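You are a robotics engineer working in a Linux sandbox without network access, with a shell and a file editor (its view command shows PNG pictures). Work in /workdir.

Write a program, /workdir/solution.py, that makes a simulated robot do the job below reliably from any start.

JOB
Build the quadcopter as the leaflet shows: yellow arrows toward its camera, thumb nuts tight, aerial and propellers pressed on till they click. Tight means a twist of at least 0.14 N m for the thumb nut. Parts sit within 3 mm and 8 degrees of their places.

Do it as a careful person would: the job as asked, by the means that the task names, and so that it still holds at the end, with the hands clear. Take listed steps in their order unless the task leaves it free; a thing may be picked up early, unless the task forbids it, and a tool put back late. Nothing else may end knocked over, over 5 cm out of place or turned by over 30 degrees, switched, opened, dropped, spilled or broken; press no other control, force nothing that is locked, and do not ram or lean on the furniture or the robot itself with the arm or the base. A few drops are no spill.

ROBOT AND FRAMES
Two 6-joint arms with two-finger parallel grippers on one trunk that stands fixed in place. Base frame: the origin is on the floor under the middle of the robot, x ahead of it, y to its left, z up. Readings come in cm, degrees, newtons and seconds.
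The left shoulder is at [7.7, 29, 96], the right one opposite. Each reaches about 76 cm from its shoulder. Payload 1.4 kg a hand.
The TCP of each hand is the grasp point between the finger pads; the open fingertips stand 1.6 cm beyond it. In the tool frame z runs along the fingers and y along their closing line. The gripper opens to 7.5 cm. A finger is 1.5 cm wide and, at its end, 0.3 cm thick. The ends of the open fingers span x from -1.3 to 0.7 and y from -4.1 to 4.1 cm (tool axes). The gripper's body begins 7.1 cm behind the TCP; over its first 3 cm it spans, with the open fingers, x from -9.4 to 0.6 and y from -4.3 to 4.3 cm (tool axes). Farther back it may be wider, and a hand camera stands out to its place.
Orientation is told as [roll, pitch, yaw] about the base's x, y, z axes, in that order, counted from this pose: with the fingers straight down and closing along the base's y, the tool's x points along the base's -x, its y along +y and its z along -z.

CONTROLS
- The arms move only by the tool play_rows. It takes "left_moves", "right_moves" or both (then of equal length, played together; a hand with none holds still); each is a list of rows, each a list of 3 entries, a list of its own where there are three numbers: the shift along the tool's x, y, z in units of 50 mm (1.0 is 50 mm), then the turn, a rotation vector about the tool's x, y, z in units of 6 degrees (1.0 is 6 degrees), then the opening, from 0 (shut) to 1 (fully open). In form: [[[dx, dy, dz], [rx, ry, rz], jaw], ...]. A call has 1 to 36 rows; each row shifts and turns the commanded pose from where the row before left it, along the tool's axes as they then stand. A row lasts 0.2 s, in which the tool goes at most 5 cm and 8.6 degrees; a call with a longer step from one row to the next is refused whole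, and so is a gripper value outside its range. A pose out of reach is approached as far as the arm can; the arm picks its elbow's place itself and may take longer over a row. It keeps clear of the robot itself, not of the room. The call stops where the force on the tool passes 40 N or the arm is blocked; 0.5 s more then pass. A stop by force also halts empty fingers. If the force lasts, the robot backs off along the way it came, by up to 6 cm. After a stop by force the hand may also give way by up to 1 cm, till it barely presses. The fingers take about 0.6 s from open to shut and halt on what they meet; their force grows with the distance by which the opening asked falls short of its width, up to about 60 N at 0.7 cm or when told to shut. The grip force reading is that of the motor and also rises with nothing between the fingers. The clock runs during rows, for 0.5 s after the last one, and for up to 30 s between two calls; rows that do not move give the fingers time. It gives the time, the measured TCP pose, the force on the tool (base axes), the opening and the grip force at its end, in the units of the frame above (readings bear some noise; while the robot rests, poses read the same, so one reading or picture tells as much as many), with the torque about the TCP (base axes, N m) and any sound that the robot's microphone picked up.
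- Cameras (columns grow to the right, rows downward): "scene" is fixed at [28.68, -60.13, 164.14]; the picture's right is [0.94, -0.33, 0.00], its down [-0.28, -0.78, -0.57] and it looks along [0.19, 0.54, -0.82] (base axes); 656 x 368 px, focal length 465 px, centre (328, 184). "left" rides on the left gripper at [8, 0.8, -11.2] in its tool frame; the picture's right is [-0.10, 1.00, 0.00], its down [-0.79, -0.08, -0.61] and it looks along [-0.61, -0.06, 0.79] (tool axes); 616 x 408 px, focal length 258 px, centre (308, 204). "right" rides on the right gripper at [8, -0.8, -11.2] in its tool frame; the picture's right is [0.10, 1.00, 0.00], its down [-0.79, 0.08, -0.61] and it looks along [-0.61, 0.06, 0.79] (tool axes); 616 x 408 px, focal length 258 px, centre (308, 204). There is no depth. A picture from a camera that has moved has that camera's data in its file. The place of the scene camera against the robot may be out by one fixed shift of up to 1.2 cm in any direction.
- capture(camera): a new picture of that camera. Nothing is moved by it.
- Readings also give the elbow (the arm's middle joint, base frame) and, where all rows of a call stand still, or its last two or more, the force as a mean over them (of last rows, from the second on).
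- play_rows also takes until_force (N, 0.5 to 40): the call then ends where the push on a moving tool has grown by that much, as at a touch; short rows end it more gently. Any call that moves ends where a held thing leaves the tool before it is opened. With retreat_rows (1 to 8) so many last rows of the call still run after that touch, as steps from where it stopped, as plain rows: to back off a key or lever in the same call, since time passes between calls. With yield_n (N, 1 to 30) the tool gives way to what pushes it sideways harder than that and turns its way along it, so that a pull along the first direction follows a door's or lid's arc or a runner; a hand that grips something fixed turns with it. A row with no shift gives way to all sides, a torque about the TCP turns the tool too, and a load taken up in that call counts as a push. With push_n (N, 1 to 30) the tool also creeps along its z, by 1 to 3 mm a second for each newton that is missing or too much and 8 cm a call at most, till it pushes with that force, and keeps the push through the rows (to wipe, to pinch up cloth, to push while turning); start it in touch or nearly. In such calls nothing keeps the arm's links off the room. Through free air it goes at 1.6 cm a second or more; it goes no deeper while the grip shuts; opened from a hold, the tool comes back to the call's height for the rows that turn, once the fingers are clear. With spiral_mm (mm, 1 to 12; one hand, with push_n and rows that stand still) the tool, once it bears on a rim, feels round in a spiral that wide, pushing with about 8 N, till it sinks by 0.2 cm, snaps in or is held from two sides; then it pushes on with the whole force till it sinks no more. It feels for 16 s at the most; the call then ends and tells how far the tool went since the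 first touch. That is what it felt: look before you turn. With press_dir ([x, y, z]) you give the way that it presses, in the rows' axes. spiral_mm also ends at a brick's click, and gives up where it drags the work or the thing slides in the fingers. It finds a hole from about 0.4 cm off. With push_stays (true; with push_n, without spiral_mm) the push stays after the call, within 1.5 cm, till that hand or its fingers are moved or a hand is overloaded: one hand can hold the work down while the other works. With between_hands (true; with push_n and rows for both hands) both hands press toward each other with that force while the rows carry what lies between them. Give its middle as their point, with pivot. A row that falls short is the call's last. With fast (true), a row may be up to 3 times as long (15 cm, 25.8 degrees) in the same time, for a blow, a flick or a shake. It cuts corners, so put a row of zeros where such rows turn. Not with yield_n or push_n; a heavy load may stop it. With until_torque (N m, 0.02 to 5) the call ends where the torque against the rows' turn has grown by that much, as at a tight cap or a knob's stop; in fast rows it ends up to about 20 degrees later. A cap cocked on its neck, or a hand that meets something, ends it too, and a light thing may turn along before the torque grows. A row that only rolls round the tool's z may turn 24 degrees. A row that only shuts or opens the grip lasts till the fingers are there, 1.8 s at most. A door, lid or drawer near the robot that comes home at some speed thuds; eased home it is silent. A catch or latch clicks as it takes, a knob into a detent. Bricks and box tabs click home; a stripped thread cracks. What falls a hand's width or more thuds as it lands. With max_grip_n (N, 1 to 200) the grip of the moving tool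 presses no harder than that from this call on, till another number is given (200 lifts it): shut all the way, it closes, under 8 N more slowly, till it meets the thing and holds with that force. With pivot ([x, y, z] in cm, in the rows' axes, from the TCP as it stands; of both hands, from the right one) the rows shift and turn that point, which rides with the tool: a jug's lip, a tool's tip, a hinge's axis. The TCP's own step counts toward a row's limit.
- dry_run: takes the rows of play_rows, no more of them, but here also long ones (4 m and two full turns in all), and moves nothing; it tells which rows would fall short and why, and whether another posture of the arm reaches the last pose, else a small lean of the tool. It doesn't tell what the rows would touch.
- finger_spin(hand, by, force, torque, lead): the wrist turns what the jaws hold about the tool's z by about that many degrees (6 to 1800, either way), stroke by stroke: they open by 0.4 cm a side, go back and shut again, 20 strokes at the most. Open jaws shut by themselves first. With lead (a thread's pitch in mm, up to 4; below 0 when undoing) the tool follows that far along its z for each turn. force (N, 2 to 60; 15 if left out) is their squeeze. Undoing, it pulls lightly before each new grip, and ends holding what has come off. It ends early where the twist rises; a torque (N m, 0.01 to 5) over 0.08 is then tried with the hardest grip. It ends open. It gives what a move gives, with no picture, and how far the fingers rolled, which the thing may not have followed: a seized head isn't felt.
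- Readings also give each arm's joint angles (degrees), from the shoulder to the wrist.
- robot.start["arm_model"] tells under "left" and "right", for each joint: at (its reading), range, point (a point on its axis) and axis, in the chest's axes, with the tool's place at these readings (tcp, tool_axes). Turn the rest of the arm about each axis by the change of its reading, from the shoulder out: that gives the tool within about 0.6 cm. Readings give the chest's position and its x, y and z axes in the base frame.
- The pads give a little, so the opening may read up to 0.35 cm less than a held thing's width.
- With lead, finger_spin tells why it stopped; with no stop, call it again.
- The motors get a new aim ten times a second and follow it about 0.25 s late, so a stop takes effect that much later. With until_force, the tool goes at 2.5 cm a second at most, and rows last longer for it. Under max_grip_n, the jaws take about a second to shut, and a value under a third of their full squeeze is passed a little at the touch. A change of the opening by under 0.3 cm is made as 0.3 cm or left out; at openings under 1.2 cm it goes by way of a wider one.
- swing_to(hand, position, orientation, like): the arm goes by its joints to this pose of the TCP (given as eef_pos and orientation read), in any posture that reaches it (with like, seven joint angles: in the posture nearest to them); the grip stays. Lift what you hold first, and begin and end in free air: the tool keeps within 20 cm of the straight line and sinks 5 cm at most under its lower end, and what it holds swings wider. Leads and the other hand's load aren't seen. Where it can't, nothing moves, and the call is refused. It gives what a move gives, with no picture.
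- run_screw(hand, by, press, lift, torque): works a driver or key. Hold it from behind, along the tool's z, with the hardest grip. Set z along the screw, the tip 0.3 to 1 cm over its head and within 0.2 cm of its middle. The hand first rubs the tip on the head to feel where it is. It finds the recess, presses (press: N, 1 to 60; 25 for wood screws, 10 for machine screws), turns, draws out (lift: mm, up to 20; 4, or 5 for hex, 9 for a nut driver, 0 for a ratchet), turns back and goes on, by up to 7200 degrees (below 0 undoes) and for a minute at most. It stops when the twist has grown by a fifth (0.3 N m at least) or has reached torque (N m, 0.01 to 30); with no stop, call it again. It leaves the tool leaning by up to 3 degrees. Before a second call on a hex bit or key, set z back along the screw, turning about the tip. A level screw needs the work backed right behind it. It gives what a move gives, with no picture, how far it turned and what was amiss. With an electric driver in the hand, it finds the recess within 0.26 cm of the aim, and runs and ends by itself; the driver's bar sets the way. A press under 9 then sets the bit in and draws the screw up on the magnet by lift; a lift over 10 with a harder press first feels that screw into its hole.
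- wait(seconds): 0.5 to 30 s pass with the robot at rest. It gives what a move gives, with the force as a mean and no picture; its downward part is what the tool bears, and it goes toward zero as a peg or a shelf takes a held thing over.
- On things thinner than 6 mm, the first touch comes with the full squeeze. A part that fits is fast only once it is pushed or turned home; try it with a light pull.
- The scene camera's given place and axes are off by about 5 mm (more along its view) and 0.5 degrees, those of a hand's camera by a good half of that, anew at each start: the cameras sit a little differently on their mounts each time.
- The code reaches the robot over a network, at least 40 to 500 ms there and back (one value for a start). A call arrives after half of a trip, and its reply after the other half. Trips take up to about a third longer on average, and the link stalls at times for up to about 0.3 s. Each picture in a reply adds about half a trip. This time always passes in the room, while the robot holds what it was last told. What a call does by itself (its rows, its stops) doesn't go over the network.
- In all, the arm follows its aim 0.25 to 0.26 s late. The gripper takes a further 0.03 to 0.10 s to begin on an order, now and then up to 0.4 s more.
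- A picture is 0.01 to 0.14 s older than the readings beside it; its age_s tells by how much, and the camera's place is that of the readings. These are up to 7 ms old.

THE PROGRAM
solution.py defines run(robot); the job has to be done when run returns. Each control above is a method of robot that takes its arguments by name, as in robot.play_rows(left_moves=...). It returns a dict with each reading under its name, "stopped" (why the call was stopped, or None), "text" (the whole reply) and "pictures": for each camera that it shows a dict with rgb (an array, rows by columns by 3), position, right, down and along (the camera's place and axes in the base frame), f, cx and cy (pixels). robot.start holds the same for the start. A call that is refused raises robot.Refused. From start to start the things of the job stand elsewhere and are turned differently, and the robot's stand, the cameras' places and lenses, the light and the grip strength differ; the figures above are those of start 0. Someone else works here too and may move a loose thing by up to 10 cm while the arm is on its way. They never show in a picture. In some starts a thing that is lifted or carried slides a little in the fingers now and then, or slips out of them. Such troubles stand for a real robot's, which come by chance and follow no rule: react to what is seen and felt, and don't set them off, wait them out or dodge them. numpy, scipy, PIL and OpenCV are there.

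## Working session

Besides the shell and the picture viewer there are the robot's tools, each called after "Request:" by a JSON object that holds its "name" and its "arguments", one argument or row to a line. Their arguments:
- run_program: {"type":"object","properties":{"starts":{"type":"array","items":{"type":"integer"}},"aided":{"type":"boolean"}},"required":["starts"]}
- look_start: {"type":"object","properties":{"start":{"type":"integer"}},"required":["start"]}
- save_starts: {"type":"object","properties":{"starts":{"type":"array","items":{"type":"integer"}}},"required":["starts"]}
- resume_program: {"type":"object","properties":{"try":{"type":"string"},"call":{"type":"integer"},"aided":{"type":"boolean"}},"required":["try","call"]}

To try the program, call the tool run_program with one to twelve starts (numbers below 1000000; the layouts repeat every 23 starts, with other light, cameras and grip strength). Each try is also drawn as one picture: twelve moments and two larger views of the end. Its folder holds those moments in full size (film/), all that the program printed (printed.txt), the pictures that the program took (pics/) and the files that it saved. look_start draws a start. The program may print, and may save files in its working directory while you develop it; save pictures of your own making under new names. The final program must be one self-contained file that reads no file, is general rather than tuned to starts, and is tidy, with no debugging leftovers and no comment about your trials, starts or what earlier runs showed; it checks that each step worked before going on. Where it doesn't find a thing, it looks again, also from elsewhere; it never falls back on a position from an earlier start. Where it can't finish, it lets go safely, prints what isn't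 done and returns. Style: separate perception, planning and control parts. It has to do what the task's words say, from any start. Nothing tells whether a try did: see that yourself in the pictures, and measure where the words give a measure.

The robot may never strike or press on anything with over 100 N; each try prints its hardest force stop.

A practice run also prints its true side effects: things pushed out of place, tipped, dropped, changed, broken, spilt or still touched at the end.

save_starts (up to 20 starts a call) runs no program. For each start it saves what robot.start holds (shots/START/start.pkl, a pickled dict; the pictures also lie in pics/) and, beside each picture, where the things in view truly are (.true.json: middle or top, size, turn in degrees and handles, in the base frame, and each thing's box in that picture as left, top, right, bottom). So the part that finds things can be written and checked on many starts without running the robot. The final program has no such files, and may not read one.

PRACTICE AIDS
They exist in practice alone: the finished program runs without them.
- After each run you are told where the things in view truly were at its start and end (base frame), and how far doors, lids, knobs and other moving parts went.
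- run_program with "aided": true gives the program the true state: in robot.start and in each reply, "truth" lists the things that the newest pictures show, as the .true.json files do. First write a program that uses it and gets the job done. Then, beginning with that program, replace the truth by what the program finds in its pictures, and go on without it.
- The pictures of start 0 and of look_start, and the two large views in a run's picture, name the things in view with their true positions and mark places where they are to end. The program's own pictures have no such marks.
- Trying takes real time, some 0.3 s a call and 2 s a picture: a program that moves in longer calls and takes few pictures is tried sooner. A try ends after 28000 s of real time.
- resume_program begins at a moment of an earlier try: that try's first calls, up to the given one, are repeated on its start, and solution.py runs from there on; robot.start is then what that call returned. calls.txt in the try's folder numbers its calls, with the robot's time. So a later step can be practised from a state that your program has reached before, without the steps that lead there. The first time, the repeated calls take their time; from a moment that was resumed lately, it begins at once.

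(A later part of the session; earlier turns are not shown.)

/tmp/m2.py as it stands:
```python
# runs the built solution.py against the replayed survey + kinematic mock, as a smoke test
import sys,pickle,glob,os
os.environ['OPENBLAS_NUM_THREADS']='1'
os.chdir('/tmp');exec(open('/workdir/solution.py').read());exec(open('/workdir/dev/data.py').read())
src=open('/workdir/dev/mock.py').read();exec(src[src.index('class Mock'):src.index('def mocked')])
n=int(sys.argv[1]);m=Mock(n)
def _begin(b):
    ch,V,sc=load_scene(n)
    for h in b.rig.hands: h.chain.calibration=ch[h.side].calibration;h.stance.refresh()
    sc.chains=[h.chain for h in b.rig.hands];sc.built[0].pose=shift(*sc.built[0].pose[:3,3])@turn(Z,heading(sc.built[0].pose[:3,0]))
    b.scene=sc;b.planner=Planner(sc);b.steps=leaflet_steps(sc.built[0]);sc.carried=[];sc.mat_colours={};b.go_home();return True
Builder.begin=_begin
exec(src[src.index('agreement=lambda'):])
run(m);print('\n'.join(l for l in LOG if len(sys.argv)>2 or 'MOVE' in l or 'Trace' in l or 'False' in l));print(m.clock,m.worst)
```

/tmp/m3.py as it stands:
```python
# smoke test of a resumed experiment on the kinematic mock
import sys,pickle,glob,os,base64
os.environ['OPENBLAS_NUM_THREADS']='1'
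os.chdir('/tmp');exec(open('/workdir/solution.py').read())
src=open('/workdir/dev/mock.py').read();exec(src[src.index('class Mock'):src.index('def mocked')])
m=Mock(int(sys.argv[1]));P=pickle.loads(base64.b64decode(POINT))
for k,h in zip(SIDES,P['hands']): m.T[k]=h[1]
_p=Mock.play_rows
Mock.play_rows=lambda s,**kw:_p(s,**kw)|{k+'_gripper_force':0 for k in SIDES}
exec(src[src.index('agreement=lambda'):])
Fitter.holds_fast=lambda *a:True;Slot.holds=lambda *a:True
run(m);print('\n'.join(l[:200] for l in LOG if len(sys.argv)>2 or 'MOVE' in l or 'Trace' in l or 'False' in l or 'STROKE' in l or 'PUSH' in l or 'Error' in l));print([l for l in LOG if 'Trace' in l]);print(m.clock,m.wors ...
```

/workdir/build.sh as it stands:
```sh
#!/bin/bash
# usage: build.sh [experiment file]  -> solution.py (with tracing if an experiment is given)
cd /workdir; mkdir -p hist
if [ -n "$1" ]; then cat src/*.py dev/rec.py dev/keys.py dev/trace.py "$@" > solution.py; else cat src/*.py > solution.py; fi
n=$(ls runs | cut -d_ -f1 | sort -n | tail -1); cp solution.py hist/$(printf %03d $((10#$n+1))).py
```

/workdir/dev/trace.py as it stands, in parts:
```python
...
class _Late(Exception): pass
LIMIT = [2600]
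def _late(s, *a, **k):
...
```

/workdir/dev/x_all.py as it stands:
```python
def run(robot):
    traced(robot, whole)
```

```bash
cd /workdir && sed -i 's/^LIMIT = \[2600\]/LIMIT = [2200]/' dev/trace.py && ./build.sh dev/x_all.py && cp solution.py /tmp/sol_mock.py && sed "s#/workdir/solution.py#/tmp/sol_mock.py#" /tmp/m2.py > /tmp/m3.py && mkdir -p /tmp/mock && (nohup sh -c 'for n in $(seq 0 22); do nice python3 /tmp/m3.py $n > /tmp/mock/$n.txt 2>&1; done' > /dev/null 2>&1 &)
```

```text
(no output)
```

Request:
{"name": "run_program", "arguments": {
  "starts": [59,60,61,62,63,64,65,66,67,68,69,70]
}}

```text
start 59: the program ran to its end; ended at 2207 s after 1375 calls; force stops 0; side effects: none; picture: runs/022_start59/film.png
truly, at the start (base frame, cm): motor arm middle [37.0, 33.0, 76.7], turned -97.0 degrees; motor arm middle [72.6, 9.5, 77.0], turned -86.0 degrees; motor arm middle [41.9, 16.6, 77.0], turned 96.0 degrees; motor arm middle [58.3, 26.1, 77.0], turned 128.0 degrees; power board middle [67.7, -28.6, 76.6], turned 27.0 degrees; spacer middle [47.7, 8.9, 76.1], turned -58.0 degrees; spacer middle [50.4, 11.9, 76.1], turned 23.0 degrees; spacer middle [43.5, -1.2, 76.1], turned -132.0 degrees; spacer middle [52.4, 3.8, 76.1], turned -122.0 degrees; controller deck middle [69.9, -43.8, 77.2], turned 95.0 degrees; thumb nut middle [39.5, -36.8, 75.6], turned 24.0 degrees; thumb nut middle [39.4, -6.0, 75.6], turned 25.0 degrees; thumb nut middle [41.4, -41.6, 75.6], turned 133.0 degrees; thumb nut middle [58.3, -20.9, 75.6], turned 137.0 degrees; satellite aerial middle [68.7, -2.4, 76.2], turned 65.0 degrees; propeller middle [41.6, -20.1, 75.8], turned -77.0 degrees
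truly, at the end (base frame, cm): motor arm middle [50.3, -13.8, 78.4], turned -111.0 degrees; motor arm middle [45.5, -3.5, 78.3], turned 160.0 degrees; motor arm middle [55.6, 1.3, 78.3], turned 70.0 degrees; motor arm middle [39.4, 4.9, 77.0], turned 65.0 degrees; power board middle [46.2, 19.4, 75.8], turned 177.0 degrees; spacer middle [47.7, 8.9, 76.1], turned -58.0 degrees; spacer middle [50.4, 11.9, 76.1], turned 23.0 degrees; spacer middle [44.4, -10.8, 75.6], turned -135.0 degrees; spacer middle [53.6, 2.0, 75.7], turned 75.0 degrees; controller deck middle [70.2, -43.8, 77.1], turned 96.0 degrees; thumb nut middle [39.5, -36.8, 75.6], turned 24.0 degrees; thumb nut middle [39.2, -7.4, 75.6], turned 32.0 degrees; thumb nut middle [41.4, -41.6, 75.6], turned 133.0 degrees; thumb nut middle [61.4, -20.7, 75.6], turned 133.0 degrees; satellite aerial middle [52.8, -37.0, 76.3], turned 158.0 degrees; propeller middle [41.6, -20.1, 75.8], turned -76.0 degrees
e "solution.py", line 3027, in _late
    if getattr(s, "reply", {}).get("clock", 0) > LIMIT[0]: raise _Late()
                                                           ^^^^^^^^^^^^^
<run_path>._Late

start 60: the program ran to its end; ended at 1794 s after 1085 calls; force stops 2, the hardest at 56 N; side effects: quad nut1 on the floor; picture: runs/022_start60/film.png
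truly, at the start (base frame, cm): motor arm middle [48.0, 37.3, 77.7], turned -90.0 degrees; motor arm middle [64.9, 28.2, 77.0], turned 174.0 degrees; motor arm middle [41.0, 37.3, 77.7], turned -90.0 degrees; motor arm middle [55.0, 37.3, 77.7], turned -90.0 degrees; power board middle [61.2, -21.6, 76.5], turned -169.0 degrees; spacer middle [48.3, 11.5, 76.1], turned 48.0 degrees; spacer middle [47.0, 19.9, 76.1], turned 135.0 degrees; spacer middle [41.8, 27.2, 76.1], turned -117.0 degrees; spacer middle [52.2, 18.9, 76.1], turned -137.0 degrees; controller deck middle [68.7, -34.4, 77.2], turned 95.0 degrees; thumb nut middle [41.2, -17.2, 75.6], turned -34.0 degrees; thumb nut middle [44.0, 3.6, 75.6], turned 168.0 degrees; thumb nut middle [57.2, 9.8, 75.6], turned 65.0 degrees; thumb nut middle [43.5, -4.3, 75.6], turned -54.0 degrees; satellite aerial middle [63.9, 15.4, 76.2], turned 87.0 degrees; propeller middle [40.3, -29.3, 75.8], turned 110.0 degrees
truly, at the end (base frame, cm): motor arm middle [50.0, 7.7, 77.7], turned 133.0 degrees; motor arm middle [50.1, -3.8, 77.7], turned -132.0 degrees; motor arm middle [61.3, 7.5, 77.7], turned 43.0 degrees; motor arm middle [61.3, -3.5, 77.7], turned -43.0 degrees; power board middle [55.6, 2.0, 78.5], turned -89.0 degrees; spacer middle [52.6, -1.0, 79.1], turned -164.0 degrees; spacer middle [58.6, -1.0, 79.1], turned -165.0 degrees; controller deck middle [55.5, 2.0, 81.6], turned -89.0 degrees; thumb nut middle [58.5, 5.0, 81.1], turned 103.0 degrees; thumb nut middle [52.5, 5.0, 81.1], turned -75.0 degrees; thumb nut middle [58.6, -1.0, 81.1], turned 100.0 degrees; satellite aerial middle [39.9, 18.5, 76.2], turned 118.0 degrees; propeller middle [40.3, -29.3, 75.8], turned 110.0 degrees; propeller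 middle [50.5, -34.0, 76.6], turned -90.0 degrees; propeller middle [55.2, -9.5, 75.8], turned -139.0 degrees; propeller middle [56.0, -34.0, 76.6], turned -90.0 degrees
undone: ["front left thumb nut isn't fitted", "aerial isn't fitted", "front left green propeller isn't fitted", "front right white propeller isn't fitted", "rear right green propeller isn't fitted", "rear left white propeller isn't fitted"]

start 61: the program ran to its end; ended at 2191 s after 1181 calls; force stops 4, the hardest at 40 N; side effects: none; picture: runs/022_start61/film.png
truly, at the start (base frame, cm): motor arm middle [46.3, 49.0, 77.7], turned -90.0 degrees; motor arm middle [67.2, 43.8, 77.0], turned -63.0 degrees; motor arm middle [41.0, 47.3, 77.7], turned -90.0 degrees; motor arm middle [57.8, 47.4, 77.7], turned -78.0 degrees; power board middle [66.3, -4.2, 75.8], turned 87.0 degrees; spacer middle [35.6, 36.2, 76.1], turned -170.0 degrees; spacer middle [49.2, 20.7, 76.1], turned 75.0 degrees; spacer middle [47.7, 27.7, 76.1], turned -81.0 degrees; spacer middle [37.2, 22.6, 76.1], turned -153.0 degrees; controller deck middle [68.0, -19.4, 77.0], turned -171.0 degrees; thumb nut middle [57.5, -11.4, 75.9], turned -30.0 degrees; thumb nut middle [35.7, 15.6, 75.6], turned 106.0 degrees; thumb nut middle [42.1, 17.6, 75.6], turned 120.0 degrees; thumb nut middle [37.2, 6.2, 75.6], turned -86.0 degrees; satellite aerial middle [66.6, 25.1, 76.2], turned 26.0 degrees; propeller middle [43.4, -17.3, 75.8], turned -84.0 degrees
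truly, at the end (base frame, cm): motor arm middle [49.9, 6.4, 77.7], turned -134.0 degrees; motor arm middle [50.1, 17.8, 77.7], turned 133.0 degrees; motor arm middle [61.2, 17.5, 77.7], turned 43.0 degrees; motor arm middle [61.0, 6.3, 77.7], turned -47.0 degrees; power board middle [55.5, 12.0, 78.5], turned -90.0 degrees; spacer middle [58.5, 15.0, 79.1], turned -147.0 degrees; spacer middle [52.5, 9.0, 79.1], turned -139.0 degrees; spacer middle [52.5, 15.1, 79.1], turned 172.0 degrees; controller deck middle [55.5, 12.0, 81.6], turned -90.0 degrees; thumb nut middle [52.5, 9.0, 81.1], turned -82.0 degrees; thumb nut middle [58.5, 9.0, 81.1], turned -117.0 degrees; thumb nut middle [52.5, 15.0, 81.1], turned 76.0 degrees; thumb nut middle [58.5, 15.0, 81.1], turned 79.0 degrees; satellite aerial middle [56.7, 12.0, 85.5], turned 112.0 degrees; propeller middle [46.6, 21.5, 80.7], turned -92.0 degrees; propeller middle [46.5, 2.7, 80.7], turned -75.0 degrees
undone: []

start 62: the program ran to its end; ended at 745 s after 566 calls; force stops 0; side effects: none; picture: runs/022_start62/film.png
truly, at the start (base frame, cm): motor arm middle [48.0, 47.3, 77.7], turned -90.0 degrees; motor arm middle [64.5, 43.6, 77.0], turned -61.0 degrees; motor arm middle [41.0, 47.3, 77.7], turned -90.0 degrees; motor arm middle [55.0, 41.6, 77.0], turned -89.0 degrees; power board middle [69.2, -4.2, 75.8], turned 161.0 degrees; spacer middle [44.1, 37.8, 76.1], turned -34.0 degrees; spacer middle [43.0, 19.9, 76.1], turned -151.0 degrees; spacer middle [47.0, 27.0, 76.1], turned -5.0 degrees; spacer middle [39.6, 27.2, 76.1], turned 143.0 degrees; controller deck middle [75.5, -19.1, 76.2], turned -37.0 degrees; thumb nut middle [55.5, -8.4, 75.6], turned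 142.0 degrees; thumb nut middle [39.8, -3.8, 75.6], turned 163.0 degrees; thumb nut middle [54.2, 4.6, 75.6], turned -140.0 degrees; thumb nut middle [61.9, -25.4, 76.1], turned -143.0 degrees; satellite aerial middle [59.4, 26.1, 76.2], turned -106.0 degrees; propeller middle [39.5, -24.0, 76.6], turned -90.0 degrees
truly, at the end (base frame, cm): motor arm middle [49.8, 17.5, 77.7], turned 136.0 degrees; motor arm middle [49.9, 6.4, 77.7], turned -136.0 degrees; motor arm middle [61.1, 6.4, 77.7], turned -45.0 degrees; motor arm middle [61.0, 17.7, 77.7], turned 46.0 degrees; power board middle [55.5, 12.0, 78.6], turned -90.0 degrees; spacer middle [52.5, 14.9, 79.1], turned -139.0 degrees; spacer middle [58.5, 15.0, 79.1], turned -147.0 degrees; spacer middle [58.6, 9.0, 79.1], turned -14.0 degrees; spacer middle [52.5, 9.0, 79.1], turned 142.0 degrees; controller deck middle [77.3, -19.2, 76.1], turned -37.0 degrees; thumb nut middle [55.5, -8.4, 75.6], turned 142.0 degrees; thumb nut middle [39.8, -3.8, 75.6], turned 163.0 degrees; thumb nut middle [54.2, 4.6, 75.6], turned -139.0 degrees; thumb nut middle [49.3, -20.4, 75.6], turned 153.0 degrees; satellite aerial middle [59.4, 26.1, 76.2], turned -106.0 degrees; propeller middle [39.5, -24.0, 76.6], turned -90.0 degrees
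undone: ["controller deck isn't fitted", "front left thumb nut isn't fitted", "front right thumb nut isn't fitted", "rear right thumb nut isn't fitted", "rear left thumb nut isn't fitted", "aerial isn't fitted", "front left green propeller isn't fitted", "front right white propeller isn't fitted", "rear right green propeller isn't fitted", "rear left white propeller isn't fitted"]

start 63: the program ran to its end; ended at 431 s after 290 calls; force stops 0; side effects: none; picture: runs/022_start63/film.png
truly, at the start (base frame, cm): motor arm middle [48.0, 47.3, 77.7], turned -90.0 degrees; motor arm middle [67.9, 29.5, 77.0], turned -137.0 degrees; motor arm middle [41.0, 47.3, 77.7], turned -90.0 degrees; motor arm middle [55.0, 47.3, 77.7], turned -90.0 degrees; power board middle [63.5, -2.4, 75.8], turned 146.0 degrees; spacer middle [35.6, 16.4, 76.1], turned 85.0 degrees; spacer middle [57.8, 32.3, 76.1], turned 12.0 degrees; spacer middle [50.3, 28.9, 76.1], turned 144.0 degrees; spacer middle [38.8, 8.8, 76.1], turned -170.0 degrees; controller deck middle [75.4, -22.5, 76.3], turned -48.0 degrees; thumb nut middle [38.8, 21.7, 75.6], turned -72.0 degrees; thumb nut middle [37.1, 4.8, 75.6], turned 34.0 degrees; thumb nut middle [52.8, 3.6, 75.6], turned -124.0 degrees; thumb nut middle [35.6, -8.3, 75.6], turned -45.0 degrees; satellite aerial middle [68.5, 12.7, 76.2], turned -19.0 degrees; propeller middle [42.9, -2.4, 75.8], turned -179.0 degrees
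truly, at the end (base frame, cm): motor arm middle [49.8, 6.3, 77.7], turned -135.0 degrees; motor arm middle [49.8, 17.6, 77.7], turned 136.0 degrees; motor arm middle [41.0, 47.3, 77.7], turned -90.0 degrees; motor arm middle [55.0, 47.3, 77.7], turned -90.0 degrees; power board middle [65.0, 4.0, 75.8], turned 141.0 degrees; spacer middle [35.6, 16.4, 76.1], turned 85.0 degrees; spacer middle [57.8, 32.3, 76.1], turned 12.0 degrees; spacer middle [50.3, 28.9, 76.1], turned 144.0 degrees; spacer middle [38.8, 8.8, 76.1], turned -170.0 degrees; controller deck middle [75.4, -22.5, 76.3], turned -48.0 degrees; thumb nut middle [38.8, 21.7, 75.6], turned -72.0 degrees; thumb nut middle [37.1, 4.8, 75.6], turned 34.0 degrees; thumb nut middle [52.8, 3.6, 75.6], turned -124.0 degrees; thumb nut middle [35.6, -8.3, 75.6], turned -45.0 degrees; satellite aerial middle [68.5, 12.7, 76.2], turned -19.0 degrees; propeller middle [42.9, -2.4, 75.8], turned -179.0 degrees
undone: ["rear right blue motor arm isn't fitted", "rear left blue motor arm isn't fitted", "power board isn't fitted", "front left spacer isn't fitted", "front right spacer isn't fitted", "rear right spacer isn't fitted", "rear left spacer isn't fitted", "controller deck isn't fitted", "front left thumb nut isn't fitted", "front right thumb nut isn't fitted", "rear right thumb nut isn't fitted", "rear left thumb nut isn't fitted", "aerial isn't fitted", "front left green propeller isn't fitted", "front right white propeller isn't fitted", "rear right green propeller isn't fitted", "rear left white propeller isn't fitted"]

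start 64: the program ran to its end; ended at 1866 s after 1097 calls; force stops 0; side effects: none; picture: runs/022_start64/film.png
truly, at the start (base frame, cm): motor arm middle [49.2, 37.9, 77.7], turned -78.0 degrees; motor arm middle [67.6, 25.9, 77.0], turned 8.0 degrees; motor arm middle [41.0, 32.3, 77.7], turned -90.0 degrees; motor arm middle [55.0, 32.3, 77.7], turned -90.0 degrees; power board middle [67.2, 6.9, 75.8], turned 61.0 degrees; spacer middle [51.3, 4.9, 76.1], turned -143.0 degrees; spacer middle [54.4, 8.0, 76.1], turned 141.0 degrees; spacer middle [55.6, 14.8, 76.1], turned 15.0 degrees; spacer middle [43.8, 0.8, 76.1], turned 115.0 degrees; controller deck middle [70.2, -32.9, 77.1], turned 25.0 degrees; thumb nut middle [49.2, -22.8, 75.6], turned -100.0 degrees; thumb nut middle [48.6, -19.3, 75.6], turned -89.0 degrees; thumb nut middle [37.3, -16.4, 75.6], turned -80.0 degrees; thumb nut middle [38.1, -36.0, 75.6], turned 60.0 degrees; satellite aerial middle [61.4, 16.8, 77.0], turned -91.0 degrees; propeller middle [43.6, -11.7, 75.8], turned -79.0 degrees
truly, at the end (base frame, cm): motor arm middle [50.4, 2.8, 78.0], turned 133.0 degrees; motor arm middle [50.4, -8.7, 78.0], turned -133.0 degrees; motor arm middle [61.4, -8.7, 78.8], turned -47.0 degrees; motor arm middle [61.5, 2.6, 78.8], turned 44.0 degrees; power board middle [55.8, -2.9, 79.2], turned -90.0 degrees; spacer middle [52.8, -6.0, 79.5], turned -53.0 degrees; spacer middle [52.8, 0.1, 79.5], turned -148.0 degrees; spacer middle [58.7, 0.1, 80.0], turned -43.0 degrees; spacer middle [58.8, -5.9, 80.0], turned 27.0 degrees; controller deck middle [55.6, -2.9, 82.3], turned -90.0 degrees; thumb nut middle [58.6, 0.1, 82.0], turned -142.0 degrees;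 thumb nut middle [52.7, -6.0, 81.5], turned -122.0 degrees; thumb nut middle [58.7, -5.9, 82.0], turned 29.0 degrees; thumb nut middle [52.7, 0.0, 81.5], turned 83.0 degrees; satellite aerial middle [56.5, -2.9, 86.2], turned -59.0 degrees; propeller middle [46.8, 6.5, 80.7], turned -46.0 degrees
undone: []

start 65: the program ran to its end; ended at 720 s after 426 calls; force stops 0; side effects: none; picture: runs/022_start65/film.png
truly, at the start (base frame, cm): motor arm middle [46.8, 25.4, 77.0], turned -58.0 degrees; motor arm middle [65.9, 41.2, 77.0], turned -142.0 degrees; motor arm middle [43.6, 38.9, 77.0], turned -9.0 degrees; motor arm middle [55.0, 47.3, 77.7], turned -90.0 degrees; power board middle [64.8, -3.7, 76.3], turned -137.0 degrees; spacer middle [45.5, -0.9, 76.1], turned -55.0 degrees; spacer middle [44.9, 43.7, 76.1], turned -136.0 degrees; spacer middle [37.4, 6.1, 76.1], turned 115.0 degrees; spacer middle [42.2, 13.4, 76.1], turned 2.0 degrees; controller deck middle [67.5, -16.7, 77.2], turned 25.0 degrees; thumb nut middle [36.2, 15.4, 75.6], turned 174.0 degrees; thumb nut middle [53.5, 0.2, 75.6], turned -44.0 degrees; thumb nut middle [52.0, -26.2, 75.6], turned 156.0 degrees; thumb nut middle [35.7, -12.9, 75.6], turned -110.0 degrees; satellite aerial middle [60.2, 25.9, 76.2], turned 16.0 degrees; propeller middle [39.5, -24.0, 76.6], turned -90.0 degrees
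truly, at the end (base frame, cm): motor arm middle [49.9, 6.4, 77.7], turned -134.0 degrees; motor arm middle [49.8, 17.6, 77.7], turned 136.0 degrees; motor arm middle [61.1, 6.4, 77.7], turned -45.0 degrees; motor arm middle [61.0, 17.7, 77.7], turned 45.0 degrees; power board middle [41.3, 27.2, 75.8], turned -117.0 degrees; spacer middle [45.5, -0.9, 76.1], turned -55.0 degrees; spacer middle [44.9, 43.7, 76.1], turned -136.0 degrees; spacer middle [37.4, 6.1, 76.1], turned 115.0 degrees; spacer middle [42.2, 13.4, 76.1], turned 2.0 degrees; controller deck middle [67.5, -16.7, 77.2], turned 25.0 degrees; thumb nut middle [36.2, 15.4, 75.6], turned 174.0 degrees; thumb nut middle [53.5, 0.2, 75.6], turned -44.0 degrees; thumb nut middle [52.0, -26.2, 75.6], turned 156.0 degrees; thumb nut middle [35.7, -12.9, 75.6], turned -110.0 degrees; satellite aerial middle [60.1, 25.9, 76.2], turned 16.0 degrees; propeller middle [39.5, -24.0, 76.6], turned -90.0 degrees
undone: ["power board isn't fitted", "front left spacer isn't fitted", "front right spacer isn't fitted", "rear right spacer isn't fitted", "rear left spacer isn't fitted", "controller deck isn't fitted", "front left thumb nut isn't fitted", "front right thumb nut isn't fitted", "rear right thumb nut isn't fitted", "rear left thumb nut isn't fitted", "aerial isn't fitted", "front left green propeller isn't fitted", "front right white propeller isn't fitted", "rear right green propeller isn't fitted", "rear left white propeller isn't fitted"]

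start 66: the program ran to its end; ended at 1503 s after 867 calls; force stops 0; side effects: none; picture: runs/022_start66/film.png
truly, at the start (base frame, cm): motor arm middle [38.5, 23.2, 77.0], turned 100.0 degrees; motor arm middle [68.9, 34.2, 77.0], turned -141.0 degrees; motor arm middle [38.9, 41.3, 77.0], turned -69.0 degrees; motor arm middle [55.0, 42.3, 77.7], turned -90.0 degrees; power board middle [67.8, -2.6, 75.8], turned 148.0 degrees; spacer middle [43.1, 13.2, 76.1], turned 138.0 degrees; spacer middle [41.2, 1.8, 76.1], turned -113.0 degrees; spacer middle [46.9, 15.5, 76.1], turned -75.0 degrees; spacer middle [54.1, 13.2, 76.1], turned 52.0 degrees; controller deck middle [72.5, -25.0, 76.7], turned -142.0 degrees; thumb nut middle [55.4, -6.7, 75.6], turned 89.0 degrees; thumb nut middle [41.2, -7.9, 75.6], turned 8.0 degrees; thumb nut middle [36.8, -8.6, 75.6], turned -129.0 degrees; thumb nut middle [41.1, -2.1, 75.6], turned -122.0 degrees; satellite aerial middle [67.7, 24.6, 76.2], turned 168.0 degrees; propeller middle [39.5, -29.0, 76.6], turned -90.0 degrees
truly, at the end (base frame, cm): motor arm middle [50.1, 12.8, 77.7], turned 132.0 degrees; motor arm middle [50.1, 1.3, 77.7], turned -132.0 degrees; motor arm middle [61.1, 1.3, 77.7], turned -47.0 degrees; motor arm middle [61.3, 12.5, 77.7], turned 43.0 degrees; power board middle [55.5, 7.0, 78.5], turned -90.0 degrees; spacer middle [58.6, 4.1, 79.1], turned 56.0 degrees; spacer middle [58.5, 10.0, 79.1], turned 143.0 degrees; controller deck middle [55.5, 7.0, 81.6], turned -90.0 degrees; thumb nut middle [58.5, 10.1, 81.2], turned -99.0 degrees; thumb nut middle [52.5, 10.0, 81.1], turned -63.0 degrees; thumb nut middle [58.5, 4.1, 81.1], turned 102.0 degrees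; satellite aerial middle [56.7, 7.0, 85.5], turned -146.0 degrees; propeller middle [46.7, 16.5, 80.7], turned -33.0 degrees; propeller middle [65.0, 16.0, 80.7], turned 163.0 degrees; propeller middle [64.5, -2.3, 80.7], turned -152.0 degrees; propeller middle [46.7, -2.4, 80.7], turned 152.0 degrees
undone: []

start 67: the program ran to its end; ended at 2200 s after 1056 calls; force stops 0; side effects: quad prop0 is still touched; picture: runs/022_start67/film.png
truly, at the start (base frame, cm): motor arm middle [53.0, 27.3, 77.7], turned -90.0 degrees; motor arm middle [71.6, 23.4, 77.0], turned -133.0 degrees; motor arm middle [46.0, 27.3, 77.7], turned -90.0 degrees; motor arm middle [61.7, 10.3, 77.5], turned -80.0 degrees; power board middle [67.1, -32.5, 76.6], turned -178.0 degrees; spacer middle [50.0, 10.9, 75.6], turned 177.0 degrees; spacer middle [48.8, 8.3, 76.1], turned -23.0 degrees; spacer middle [47.2, -10.7, 76.1], turned -134.0 degrees; spacer middle [45.6, 3.2, 76.1], turned 138.0 degrees; controller deck middle [71.9, -21.3, 76.4], turned 78.0 degrees; thumb nut middle [41.0, -27.8, 75.6], turned -128.0 degrees; thumb nut middle [63.1, -20.3, 75.6], turned 19.0 degrees; thumb nut middle [44.6, -14.2, 75.6], turned -177.0 degrees; thumb nut middle [50.4, -46.3, 75.6], turned 44.0 degrees; satellite aerial middle [75.2, -5.7, 76.2], turned 146.0 degrees; propeller middle [58.1, -22.1, 75.8], turned 101.0 degrees
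truly, at the end (base frame, cm): motor arm middle [54.9, -2.4, 77.7], turned 134.0 degrees; motor arm middle [54.9, -13.6, 77.7], turned -136.0 degrees; motor arm middle [66.1, -2.4, 77.7], turned 45.0 degrees; motor arm middle [66.2, -13.6, 77.7], turned -45.0 degrees; power board middle [60.5, -8.0, 78.5], turned -89.0 degrees; spacer middle [57.4, -5.1, 79.1], turned 76.0 degrees; spacer middle [57.6, -11.1, 79.1], turned -84.0 degrees; spacer middle [63.4, -4.9, 79.1], turned -73.0 degrees; spacer middle [63.6, -10.9, 79.1], turned 89.0 degrees; controller deck middle [60.5, -8.0, 81.6], turned -89.0 degrees; thumb nut middle [63.5, -5.0, 81.1], turned 101.0 degrees; thumb nut middle [63.6, -11.0, 81.1], turned -80.0 degrees; thumb nut middle [57.5, -5.1, 81.1], turned 165.0 degrees; thumb nut middle [57.6, -11.1, 81.1], turned 50.0 degrees; satellite aerial middle [61.7, -8.0, 85.5], turned -151.0 degrees; propeller middle [50.9, 1.4, 83.1], turned 106.0 degrees
e "solution.py", line 3027, in _late
    if getattr(s, "reply", {}).get("clock", 0) > LIMIT[0]: raise _Late()
                                                           ^^^^^^^^^^^^^
<run_path>._Late

start 68: the program ran to its end; ended at 1694 s after 973 calls; force stops 0; side effects: none; picture: runs/022_start68/film.png
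truly, at the start (base frame, cm): motor arm middle [48.0, 37.3, 77.7], turned -90.0 degrees; motor arm middle [66.6, 25.6, 77.0], turned -27.0 degrees; motor arm middle [41.0, 37.3, 77.7], turned -90.0 degrees; motor arm middle [55.0, 37.3, 77.7], turned -90.0 degrees; power board middle [66.0, -9.2, 75.8], turned 55.0 degrees; spacer middle [40.0, 14.6, 76.1], turned -129.0 degrees; spacer middle [46.5, 18.9, 76.1], turned 159.0 degrees; spacer middle [34.8, 25.6, 75.1], turned 79.0 degrees; spacer middle [37.0, 33.2, 76.1], turned -122.0 degrees; controller deck middle [65.3, -28.6, 77.2], turned 25.0 degrees; thumb nut middle [45.3, 2.0, 75.6], turned 101.0 degrees; thumb nut middle [53.5, -11.5, 75.6], turned -109.0 degrees; thumb nut middle [52.6, -7.3, 75.6], turned 85.0 degrees; thumb nut middle [43.1, -4.1, 75.6], turned 35.0 degrees; satellite aerial middle [66.9, 8.4, 76.2], turned -8.0 degrees; propeller middle [41.4, -12.7, 75.8], turned 46.0 degrees
truly, at the end (base frame, cm): motor arm middle [50.0, 7.7, 77.7], turned 133.0 degrees; motor arm middle [50.2, -3.8, 77.7], turned -132.0 degrees; motor arm middle [61.2, 7.6, 77.7], turned 44.0 degrees; motor arm middle [61.2, -3.5, 77.7], turned -44.0 degrees; power board middle [55.5, 2.0, 78.5], turned -89.0 degrees; spacer middle [58.4, 5.1, 79.1], turned -74.0 degrees; spacer middle [58.6, -0.9, 79.1], turned -132.0 degrees; spacer middle [52.5, -1.0, 79.1], turned 47.0 degrees; spacer middle [52.5, 4.9, 79.1], turned -113.0 degrees; controller deck middle [55.5, 2.0, 81.6], turned -89.0 degrees; thumb nut middle [58.5, 5.1, 81.1], turned -68.0 degrees; thumb nut middle [52.5, 5.0, 81.1], turned 162.0 degrees; thumb nut middle [52.6, -1.0, 81.1], turned -24.0 degrees; thumb nut middle [58.6, -0.9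, 81.1], turned -108.0 degrees; satellite aerial middle [56.7, 2.0, 85.5], turned 148.0 degrees; propeller middle [64.8, -7.0, 80.7], turned 14.0 degrees
undone: []

start 69: the program ran to its end; ended at 2117 s after 1082 calls; force stops 0; side effects: none; picture: runs/022_start69/film.png
truly, at the start (base frame, cm): motor arm middle [48.0, 33.4, 77.0], turned -91.0 degrees; motor arm middle [62.0, 37.3, 77.7], turned -90.0 degrees; motor arm middle [39.1, 37.4, 77.0], turned -64.0 degrees; motor arm middle [55.0, 39.7, 77.7], turned -78.0 degrees; power board middle [68.4, 5.5, 75.8], turned 100.0 degrees; spacer middle [36.3, 25.7, 76.1], turned 101.0 degrees; spacer middle [41.9, 6.9, 76.1], turned 84.0 degrees; spacer middle [43.7, 16.2, 76.1], turned 64.0 degrees; spacer middle [45.4, -0.4, 76.1], turned -176.0 degrees; controller deck middle [61.5, -9.7, 76.4], turned 145.0 degrees; thumb nut middle [37.4, 5.8, 75.6], turned 120.0 degrees; thumb nut middle [50.1, -5.2, 75.6], turned 96.0 degrees; thumb nut middle [51.5, -9.6, 75.6], turned -127.0 degrees; thumb nut middle [43.9, -35.8, 75.6], turned 36.0 degrees; satellite aerial middle [57.2, 23.5, 76.2], turned 139.0 degrees; propeller middle [37.7, -27.3, 75.8], turned -61.0 degrees
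truly, at the end (base frame, cm): motor arm middle [49.9, 7.7, 77.7], turned 134.0 degrees; motor arm middle [50.0, -3.7, 77.7], turned -133.0 degrees; motor arm middle [61.1, -3.7, 77.7], turned -46.0 degrees; motor arm middle [61.2, 7.5, 77.7], turned 43.0 degrees; power board middle [55.5, 2.0, 78.5], turned -90.0 degrees; spacer middle [52.5, -1.1, 79.1], turned -171.0 degrees; spacer middle [58.5, 5.0, 79.1], turned 14.0 degrees; spacer middle [52.5, 4.9, 79.1], turned 15.0 degrees; spacer middle [58.5, -1.0, 79.1], turned 169.0 degrees; controller deck middle [55.5, 2.0, 81.6], turned -89.0 degrees; thumb nut middle [58.5, 5.0, 81.1], turned -55.0 degrees; thumb nut middle [58.6, -1.0, 81.1], turned -59.0 degrees; thumb nut middle [52.6, -1.0, 81.1], turned -117.0 degrees; thumb nut middle [52.5, 5.0, 81.1], turned 69.0 degrees; satellite aerial middle [56.7, 2.0, 85.5], turned -64.0 degrees; propeller middle [64.6, -7.3, 80.7], turned 12.0 degrees
undone: []

start 70: the program ran to its end; ended at 1083 s after 716 calls; force stops 0; side effects: none; picture: runs/022_start70/film.png
truly, at the start (base frame, cm): motor arm middle [52.6, 21.0, 77.0], turned -3.0 degrees; motor arm middle [61.4, 10.3, 77.0], turned -147.0 degrees; motor arm middle [41.7, 35.0, 77.7], turned -97.0 degrees; motor arm middle [55.0, 32.3, 77.7], turned -90.0 degrees; power board middle [68.8, -10.4, 75.8], turned 34.0 degrees; spacer middle [47.4, 5.7, 76.1], turned -92.0 degrees; spacer middle [39.6, 23.7, 76.1], turned 89.0 degrees; spacer middle [46.1, -8.8, 76.1], turned 40.0 degrees; spacer middle [42.1, 8.9, 76.1], turned -160.0 degrees; controller deck middle [74.7, -37.7, 76.4], turned 48.0 degrees; thumb nut middle [40.6, -2.8, 75.6], turned -81.0 degrees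; thumb nut middle [45.8, -14.7, 75.6], turned -83.0 degrees; thumb nut middle [45.4, -2.6, 75.6], turned 160.0 degrees; thumb nut middle [43.2, -21.1, 75.6], turned 19.0 degrees; satellite aerial middle [71.7, 33.2, 76.2], turned 9.0 degrees; propeller middle [39.5, -39.0, 76.6], turned -90.0 degrees
truly, at the end (base frame, cm): motor arm middle [49.8, -8.7, 77.7], turned -135.0 degrees; motor arm middle [49.8, 2.6, 77.7], turned 135.0 degrees; motor arm middle [61.1, 2.6, 77.7], turned 45.0 degrees; motor arm middle [61.1, -8.5, 77.7], turned -44.0 degrees; power board middle [55.4, -3.0, 78.6], turned -90.0 degrees; spacer middle [58.4, -6.0, 79.1], turned -76.0 degrees; spacer middle [58.4, 0.0, 79.1], turned 141.0 degrees; spacer middle [52.5, -6.0, 79.1], turned 91.0 degrees; spacer middle [52.4, 0.0, 79.1], turned -98.0 degrees; controller deck middle [79.5, -40.2, 75.4], turned 13.0 degrees; thumb nut middle [40.6, -2.8, 75.6], turned -81.0 degrees; thumb nut middle [41.5, -16.1, 75.6], turned -33.0 degrees; thumb nut middle [45.4, -2.6, 75.6], turned 160.0 degrees; thumb nut middle [43.2, -21.1, 75.6], turned 19.0 degrees; satellite aerial middle [71.7, 33.2, 76.2], turned 9.0 degrees; propeller middle [39.5, -39.0, 76.6], turned -90.0 degrees
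undone: ["controller deck isn't fitted", "front left thumb nut isn't fitted", "front right thumb nut isn't fitted", "rear right thumb nut isn't fitted", "rear left thumb nut isn't fitted", "aerial isn't fitted", "front left green propeller isn't fitted", "front right white propeller isn't fitted", "rear right green propeller isn't fitted", "rear left white propeller isn't fitted"]
```

```bash
cd /workdir && cat dev/sum.py | head -40; W=900 python3 dev/sum.py 022; for n in $(seq 0 22); do echo -n "$n: $(grep -c MOVE /tmp/mock/$n.txt) $(grep -c 'NO MOVE' /tmp/mock/$n.txt) $(tail -1 /tmp/mock/$n.txt | cut -c1-40); "; done
```

```text
# sum.py run : one compact line of events for each start
import re,sys,glob
for f in sorted(glob.glob(f'/workdir/runs/{sys.argv[1]}_start*/trace.txt')):
    n=f.split('start')[1].split('/')[0]
    if sys.argv[2:] and n not in sys.argv[2:]: continue
    out=[]
    for l in open(f):
        m=re.match(r'\s*([\d.]+) #(\d+) (.*)',l)
        if not m: continue
        t,c,s=m.groups();s=s.strip()
        if s.startswith('MOVE'):
            w=s.split();k=''.join(x[0] for x in re.match(r'MOVE (.*?) (left|right) \(',s).group(1).split());k={'s':'sp','a':'aer','tn':'nut','cd':'deck','pb':'brd','oma':'arm','bma':'arm'}.get(k,k)
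            out.append(f' {k}{"~" if " spot " in s else ""}@{c}')
        elif 'taken False' in s: out.append('x')
        elif s.startswith('FITTED'): out.append('+')
        elif s.startswith('TIGHT'): out.append('T' if 'True' in s else 't')
        else:
            for key,sym in (('engaged False','E'),('lowered False','W'),('NOT IN','N'),('SET ASIDE','A'),('LOST','L'),('IN HAND','h'),('NO MOVE',' NM'),('!! travel','V'),('left the tool','D'),('passed its limit','F'),('out of reach','R'),('RELOCATED','M'),('END',f' END{float(t):.0f}')):
                if key in s: out.append(sym)
    s=''.join(out);s=re.sub(r'( \w+~?)@(\d+)(\+T?)(?= )',r'\1\3',s)
    print(n,s[:int(__import__('os').environ.get('W',700))])
59  aer~@36Lx aer~@47x aer~@60 arm+ arm~@108x arm~@119Lx arm~@139 arm+ arm+ arm@209A arm@235A arm@260hh+ brd~@325h brd+ sp@385hWVVhWAMLN brd~@497L nut~@526Lx nut~@537x nut~@540x nut~@542hL brd@573EEAMMNNNN brd~@705 arm@722EEAM arm+ arm@872x arm~@874Lx arm@885WEAM arm+ arm~@968x arm@970Lx arm~@981 arm@997N arm@1031N arm+ arm@1090x arm@1102+NNN arm@1136NM arm@1174WWAM arm@1253EEAM arm@1375
60  sp~@72 aer~@90 arm+ arm~@139 arm+ arm+ arm~@212x arm~@222Lx arm~@239 arm+ brd+ sp+ sp+ sp+ sp+ deck@446x deck@455Lx deck@473x deck~@482x deck~@484 deck+ nut@533h+T nut+T nut+T nut@751x nut~@763hFFL NM NM NM NM NM END1794
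61  sp~@36 wp~@54 arm+ arm+ arm+ arm~@159h arm+ brd~@208 brd+ sp+ sp+ sp+ sp+ deck+ nut+T nut+T nut+T nut+T aer@663AL aer~@715D aer~@736x aer~@747L aer@773x aer+ gp~@812 gp+ wp@858x wp@870WAh wp@928x wp+ gp@962Fx gp@978hD gp@1026x gp@1028FFFLx gp~@1051h gp~@1069 gp@1087x gp@1100h+ wp~@1134 wp+ END2190
62  arm+ arm+ arm+ arm~@113 arm+ brd~@163x brd~@169h brd+ sp+ sp+ sp+ sp@297h+ deck~@335x nut~@347 deck@367Lx NM NM NM NM NM END745
63  brd~@36Lx arm+ arm+ NM NM NM NM NM END431
64  brd~@36 wp~@53Lx arm@64x arm+ arm~@98 arm+ arm+ arm~@168 arm+ brd@215x brd@225h+ sp+ sp+ sp+ sp+ deck~@377 deck+ nut+T nut+T nut+T nut+T aer~@672Lx aer@719h+ gp~@747 gp@765x gp~@777 gp@798x gp+ wp~@852 wp+ gp~@904hh gp+ wp@956x wp@967Lx wp~@986Lx wp@997Lx wp+ END1866
65  arm@36RRRRRRRRW+ arm+ brd~@136x brd~@145Lx arm+ arm+ NM brd~@260h brd@279x NM NM NM NM END720
66  brd~@36h sp~@53 brd~@70 arm+ arm+ arm+ arm@170A arm+ brd+ sp@272Lx sp+ sp+ sp+ sp+ deck@393h+ nut+T nut+T nut+T nut+T aer~@651 aer+ gp~@698 gp+ wp+ gp~@780 gp+ wp+ END1503
67  deck~@36 gp~@53 deck~@71 deck~@87 deck~@105 arm~@122 arm+ arm~@166x arm~@177 arm+ arm+ arm~@249 arm+ brd+ sp+ sp+ sp+ sp+ deck+ nut+T nut+T nut@626+tT nut@705h+T aer~@757 aer+ gp~@801 gp+ wp+ gp@885x gp~@897Lx gp+ wp~@955h wp@976x wp@988Lx wp@1009x wp@1021Lx wp@1041
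68  brd~@36 aer~@54 wp~@75 aer~@93x aer~@95 arm+ arm~@140 arm+ arm+ arm~@214 arm+ brd+ sp+ sp+ sp+ sp+ deck~@434 deck+ nut+T nut+T nut+T nut+T aer+ gp~@740 gp+ wp+ gp@810D gp+ wp~@868x wp~@880Lx wp~@899h wp~@916L wp+ END1694
69  brd~@36h deck~@56 nut~@79 brd~@95h deck~@113x deck~@115 brd~@132 brd~@148 arm+ arm~@191 arm+ arm+ arm+ brd+ sp@330hh+ sp+ sp@406Lx sp+ sp+ deck+ nut@513+tT nut+T nut+T nut~@714 nut+T aer+ gp~@810x gp~@821 gp+ wp~@867 wp+ gp~@913 gp@931D gp~@954x gp~@956 gp@973h+ wp~@1025 wp+ END2116
70  brd~@36 nut~@53 sp~@70 arm@87Lx arm~@109 arm+ arm~@153 arm~@170 arm+ arm@217h+ arm~@249 arm+ brd@300hA brd+ sp+ sp+ sp+ sp+ deck~@474x deck~@483x deck~@485x gp~@495h deck~@515Lx NM NM NM NM NM END1083
0: 28 0 1264.1999999999985 []; 1: 29 0 1299.7499999999986 []; 2: 29 0 1308.4499999999987 []; 3: 26 0 1265.499999999998 []; 4: 24 0 1207.8999999999987 []; 5: 27 0 1264.7499999999986 []; 6: 28 0 1333.2999999999993 []; 7: 27 0 1269.7499999999984 []; 8: 23 0 1183.5499999999988 []; 9: 28 1 1331.8499999999976 []; 10: 26 0 1294.3999999999994 []; 11: 27 0 1259.7499999999989 []; 12: 25 0 1226.9499999999991 []; 13: 25 0 1239.3499999999988 []; 14: 25 0 1208.7499999999989 []; 15: 25 0 1234.6499999999985 []; 16: 25 0 1252.449999999999 []; 17: 23 0 1217.549999999999 []; 18: 28 0 1309.1999999999985 []; 19: 24 0 1214.7999999999988 []; 20: 25 0 1224.1499999999983 []; 21: 28 0 1321.3999999999978 []; 22: 27 0 1260.2499999999986 []; 
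```

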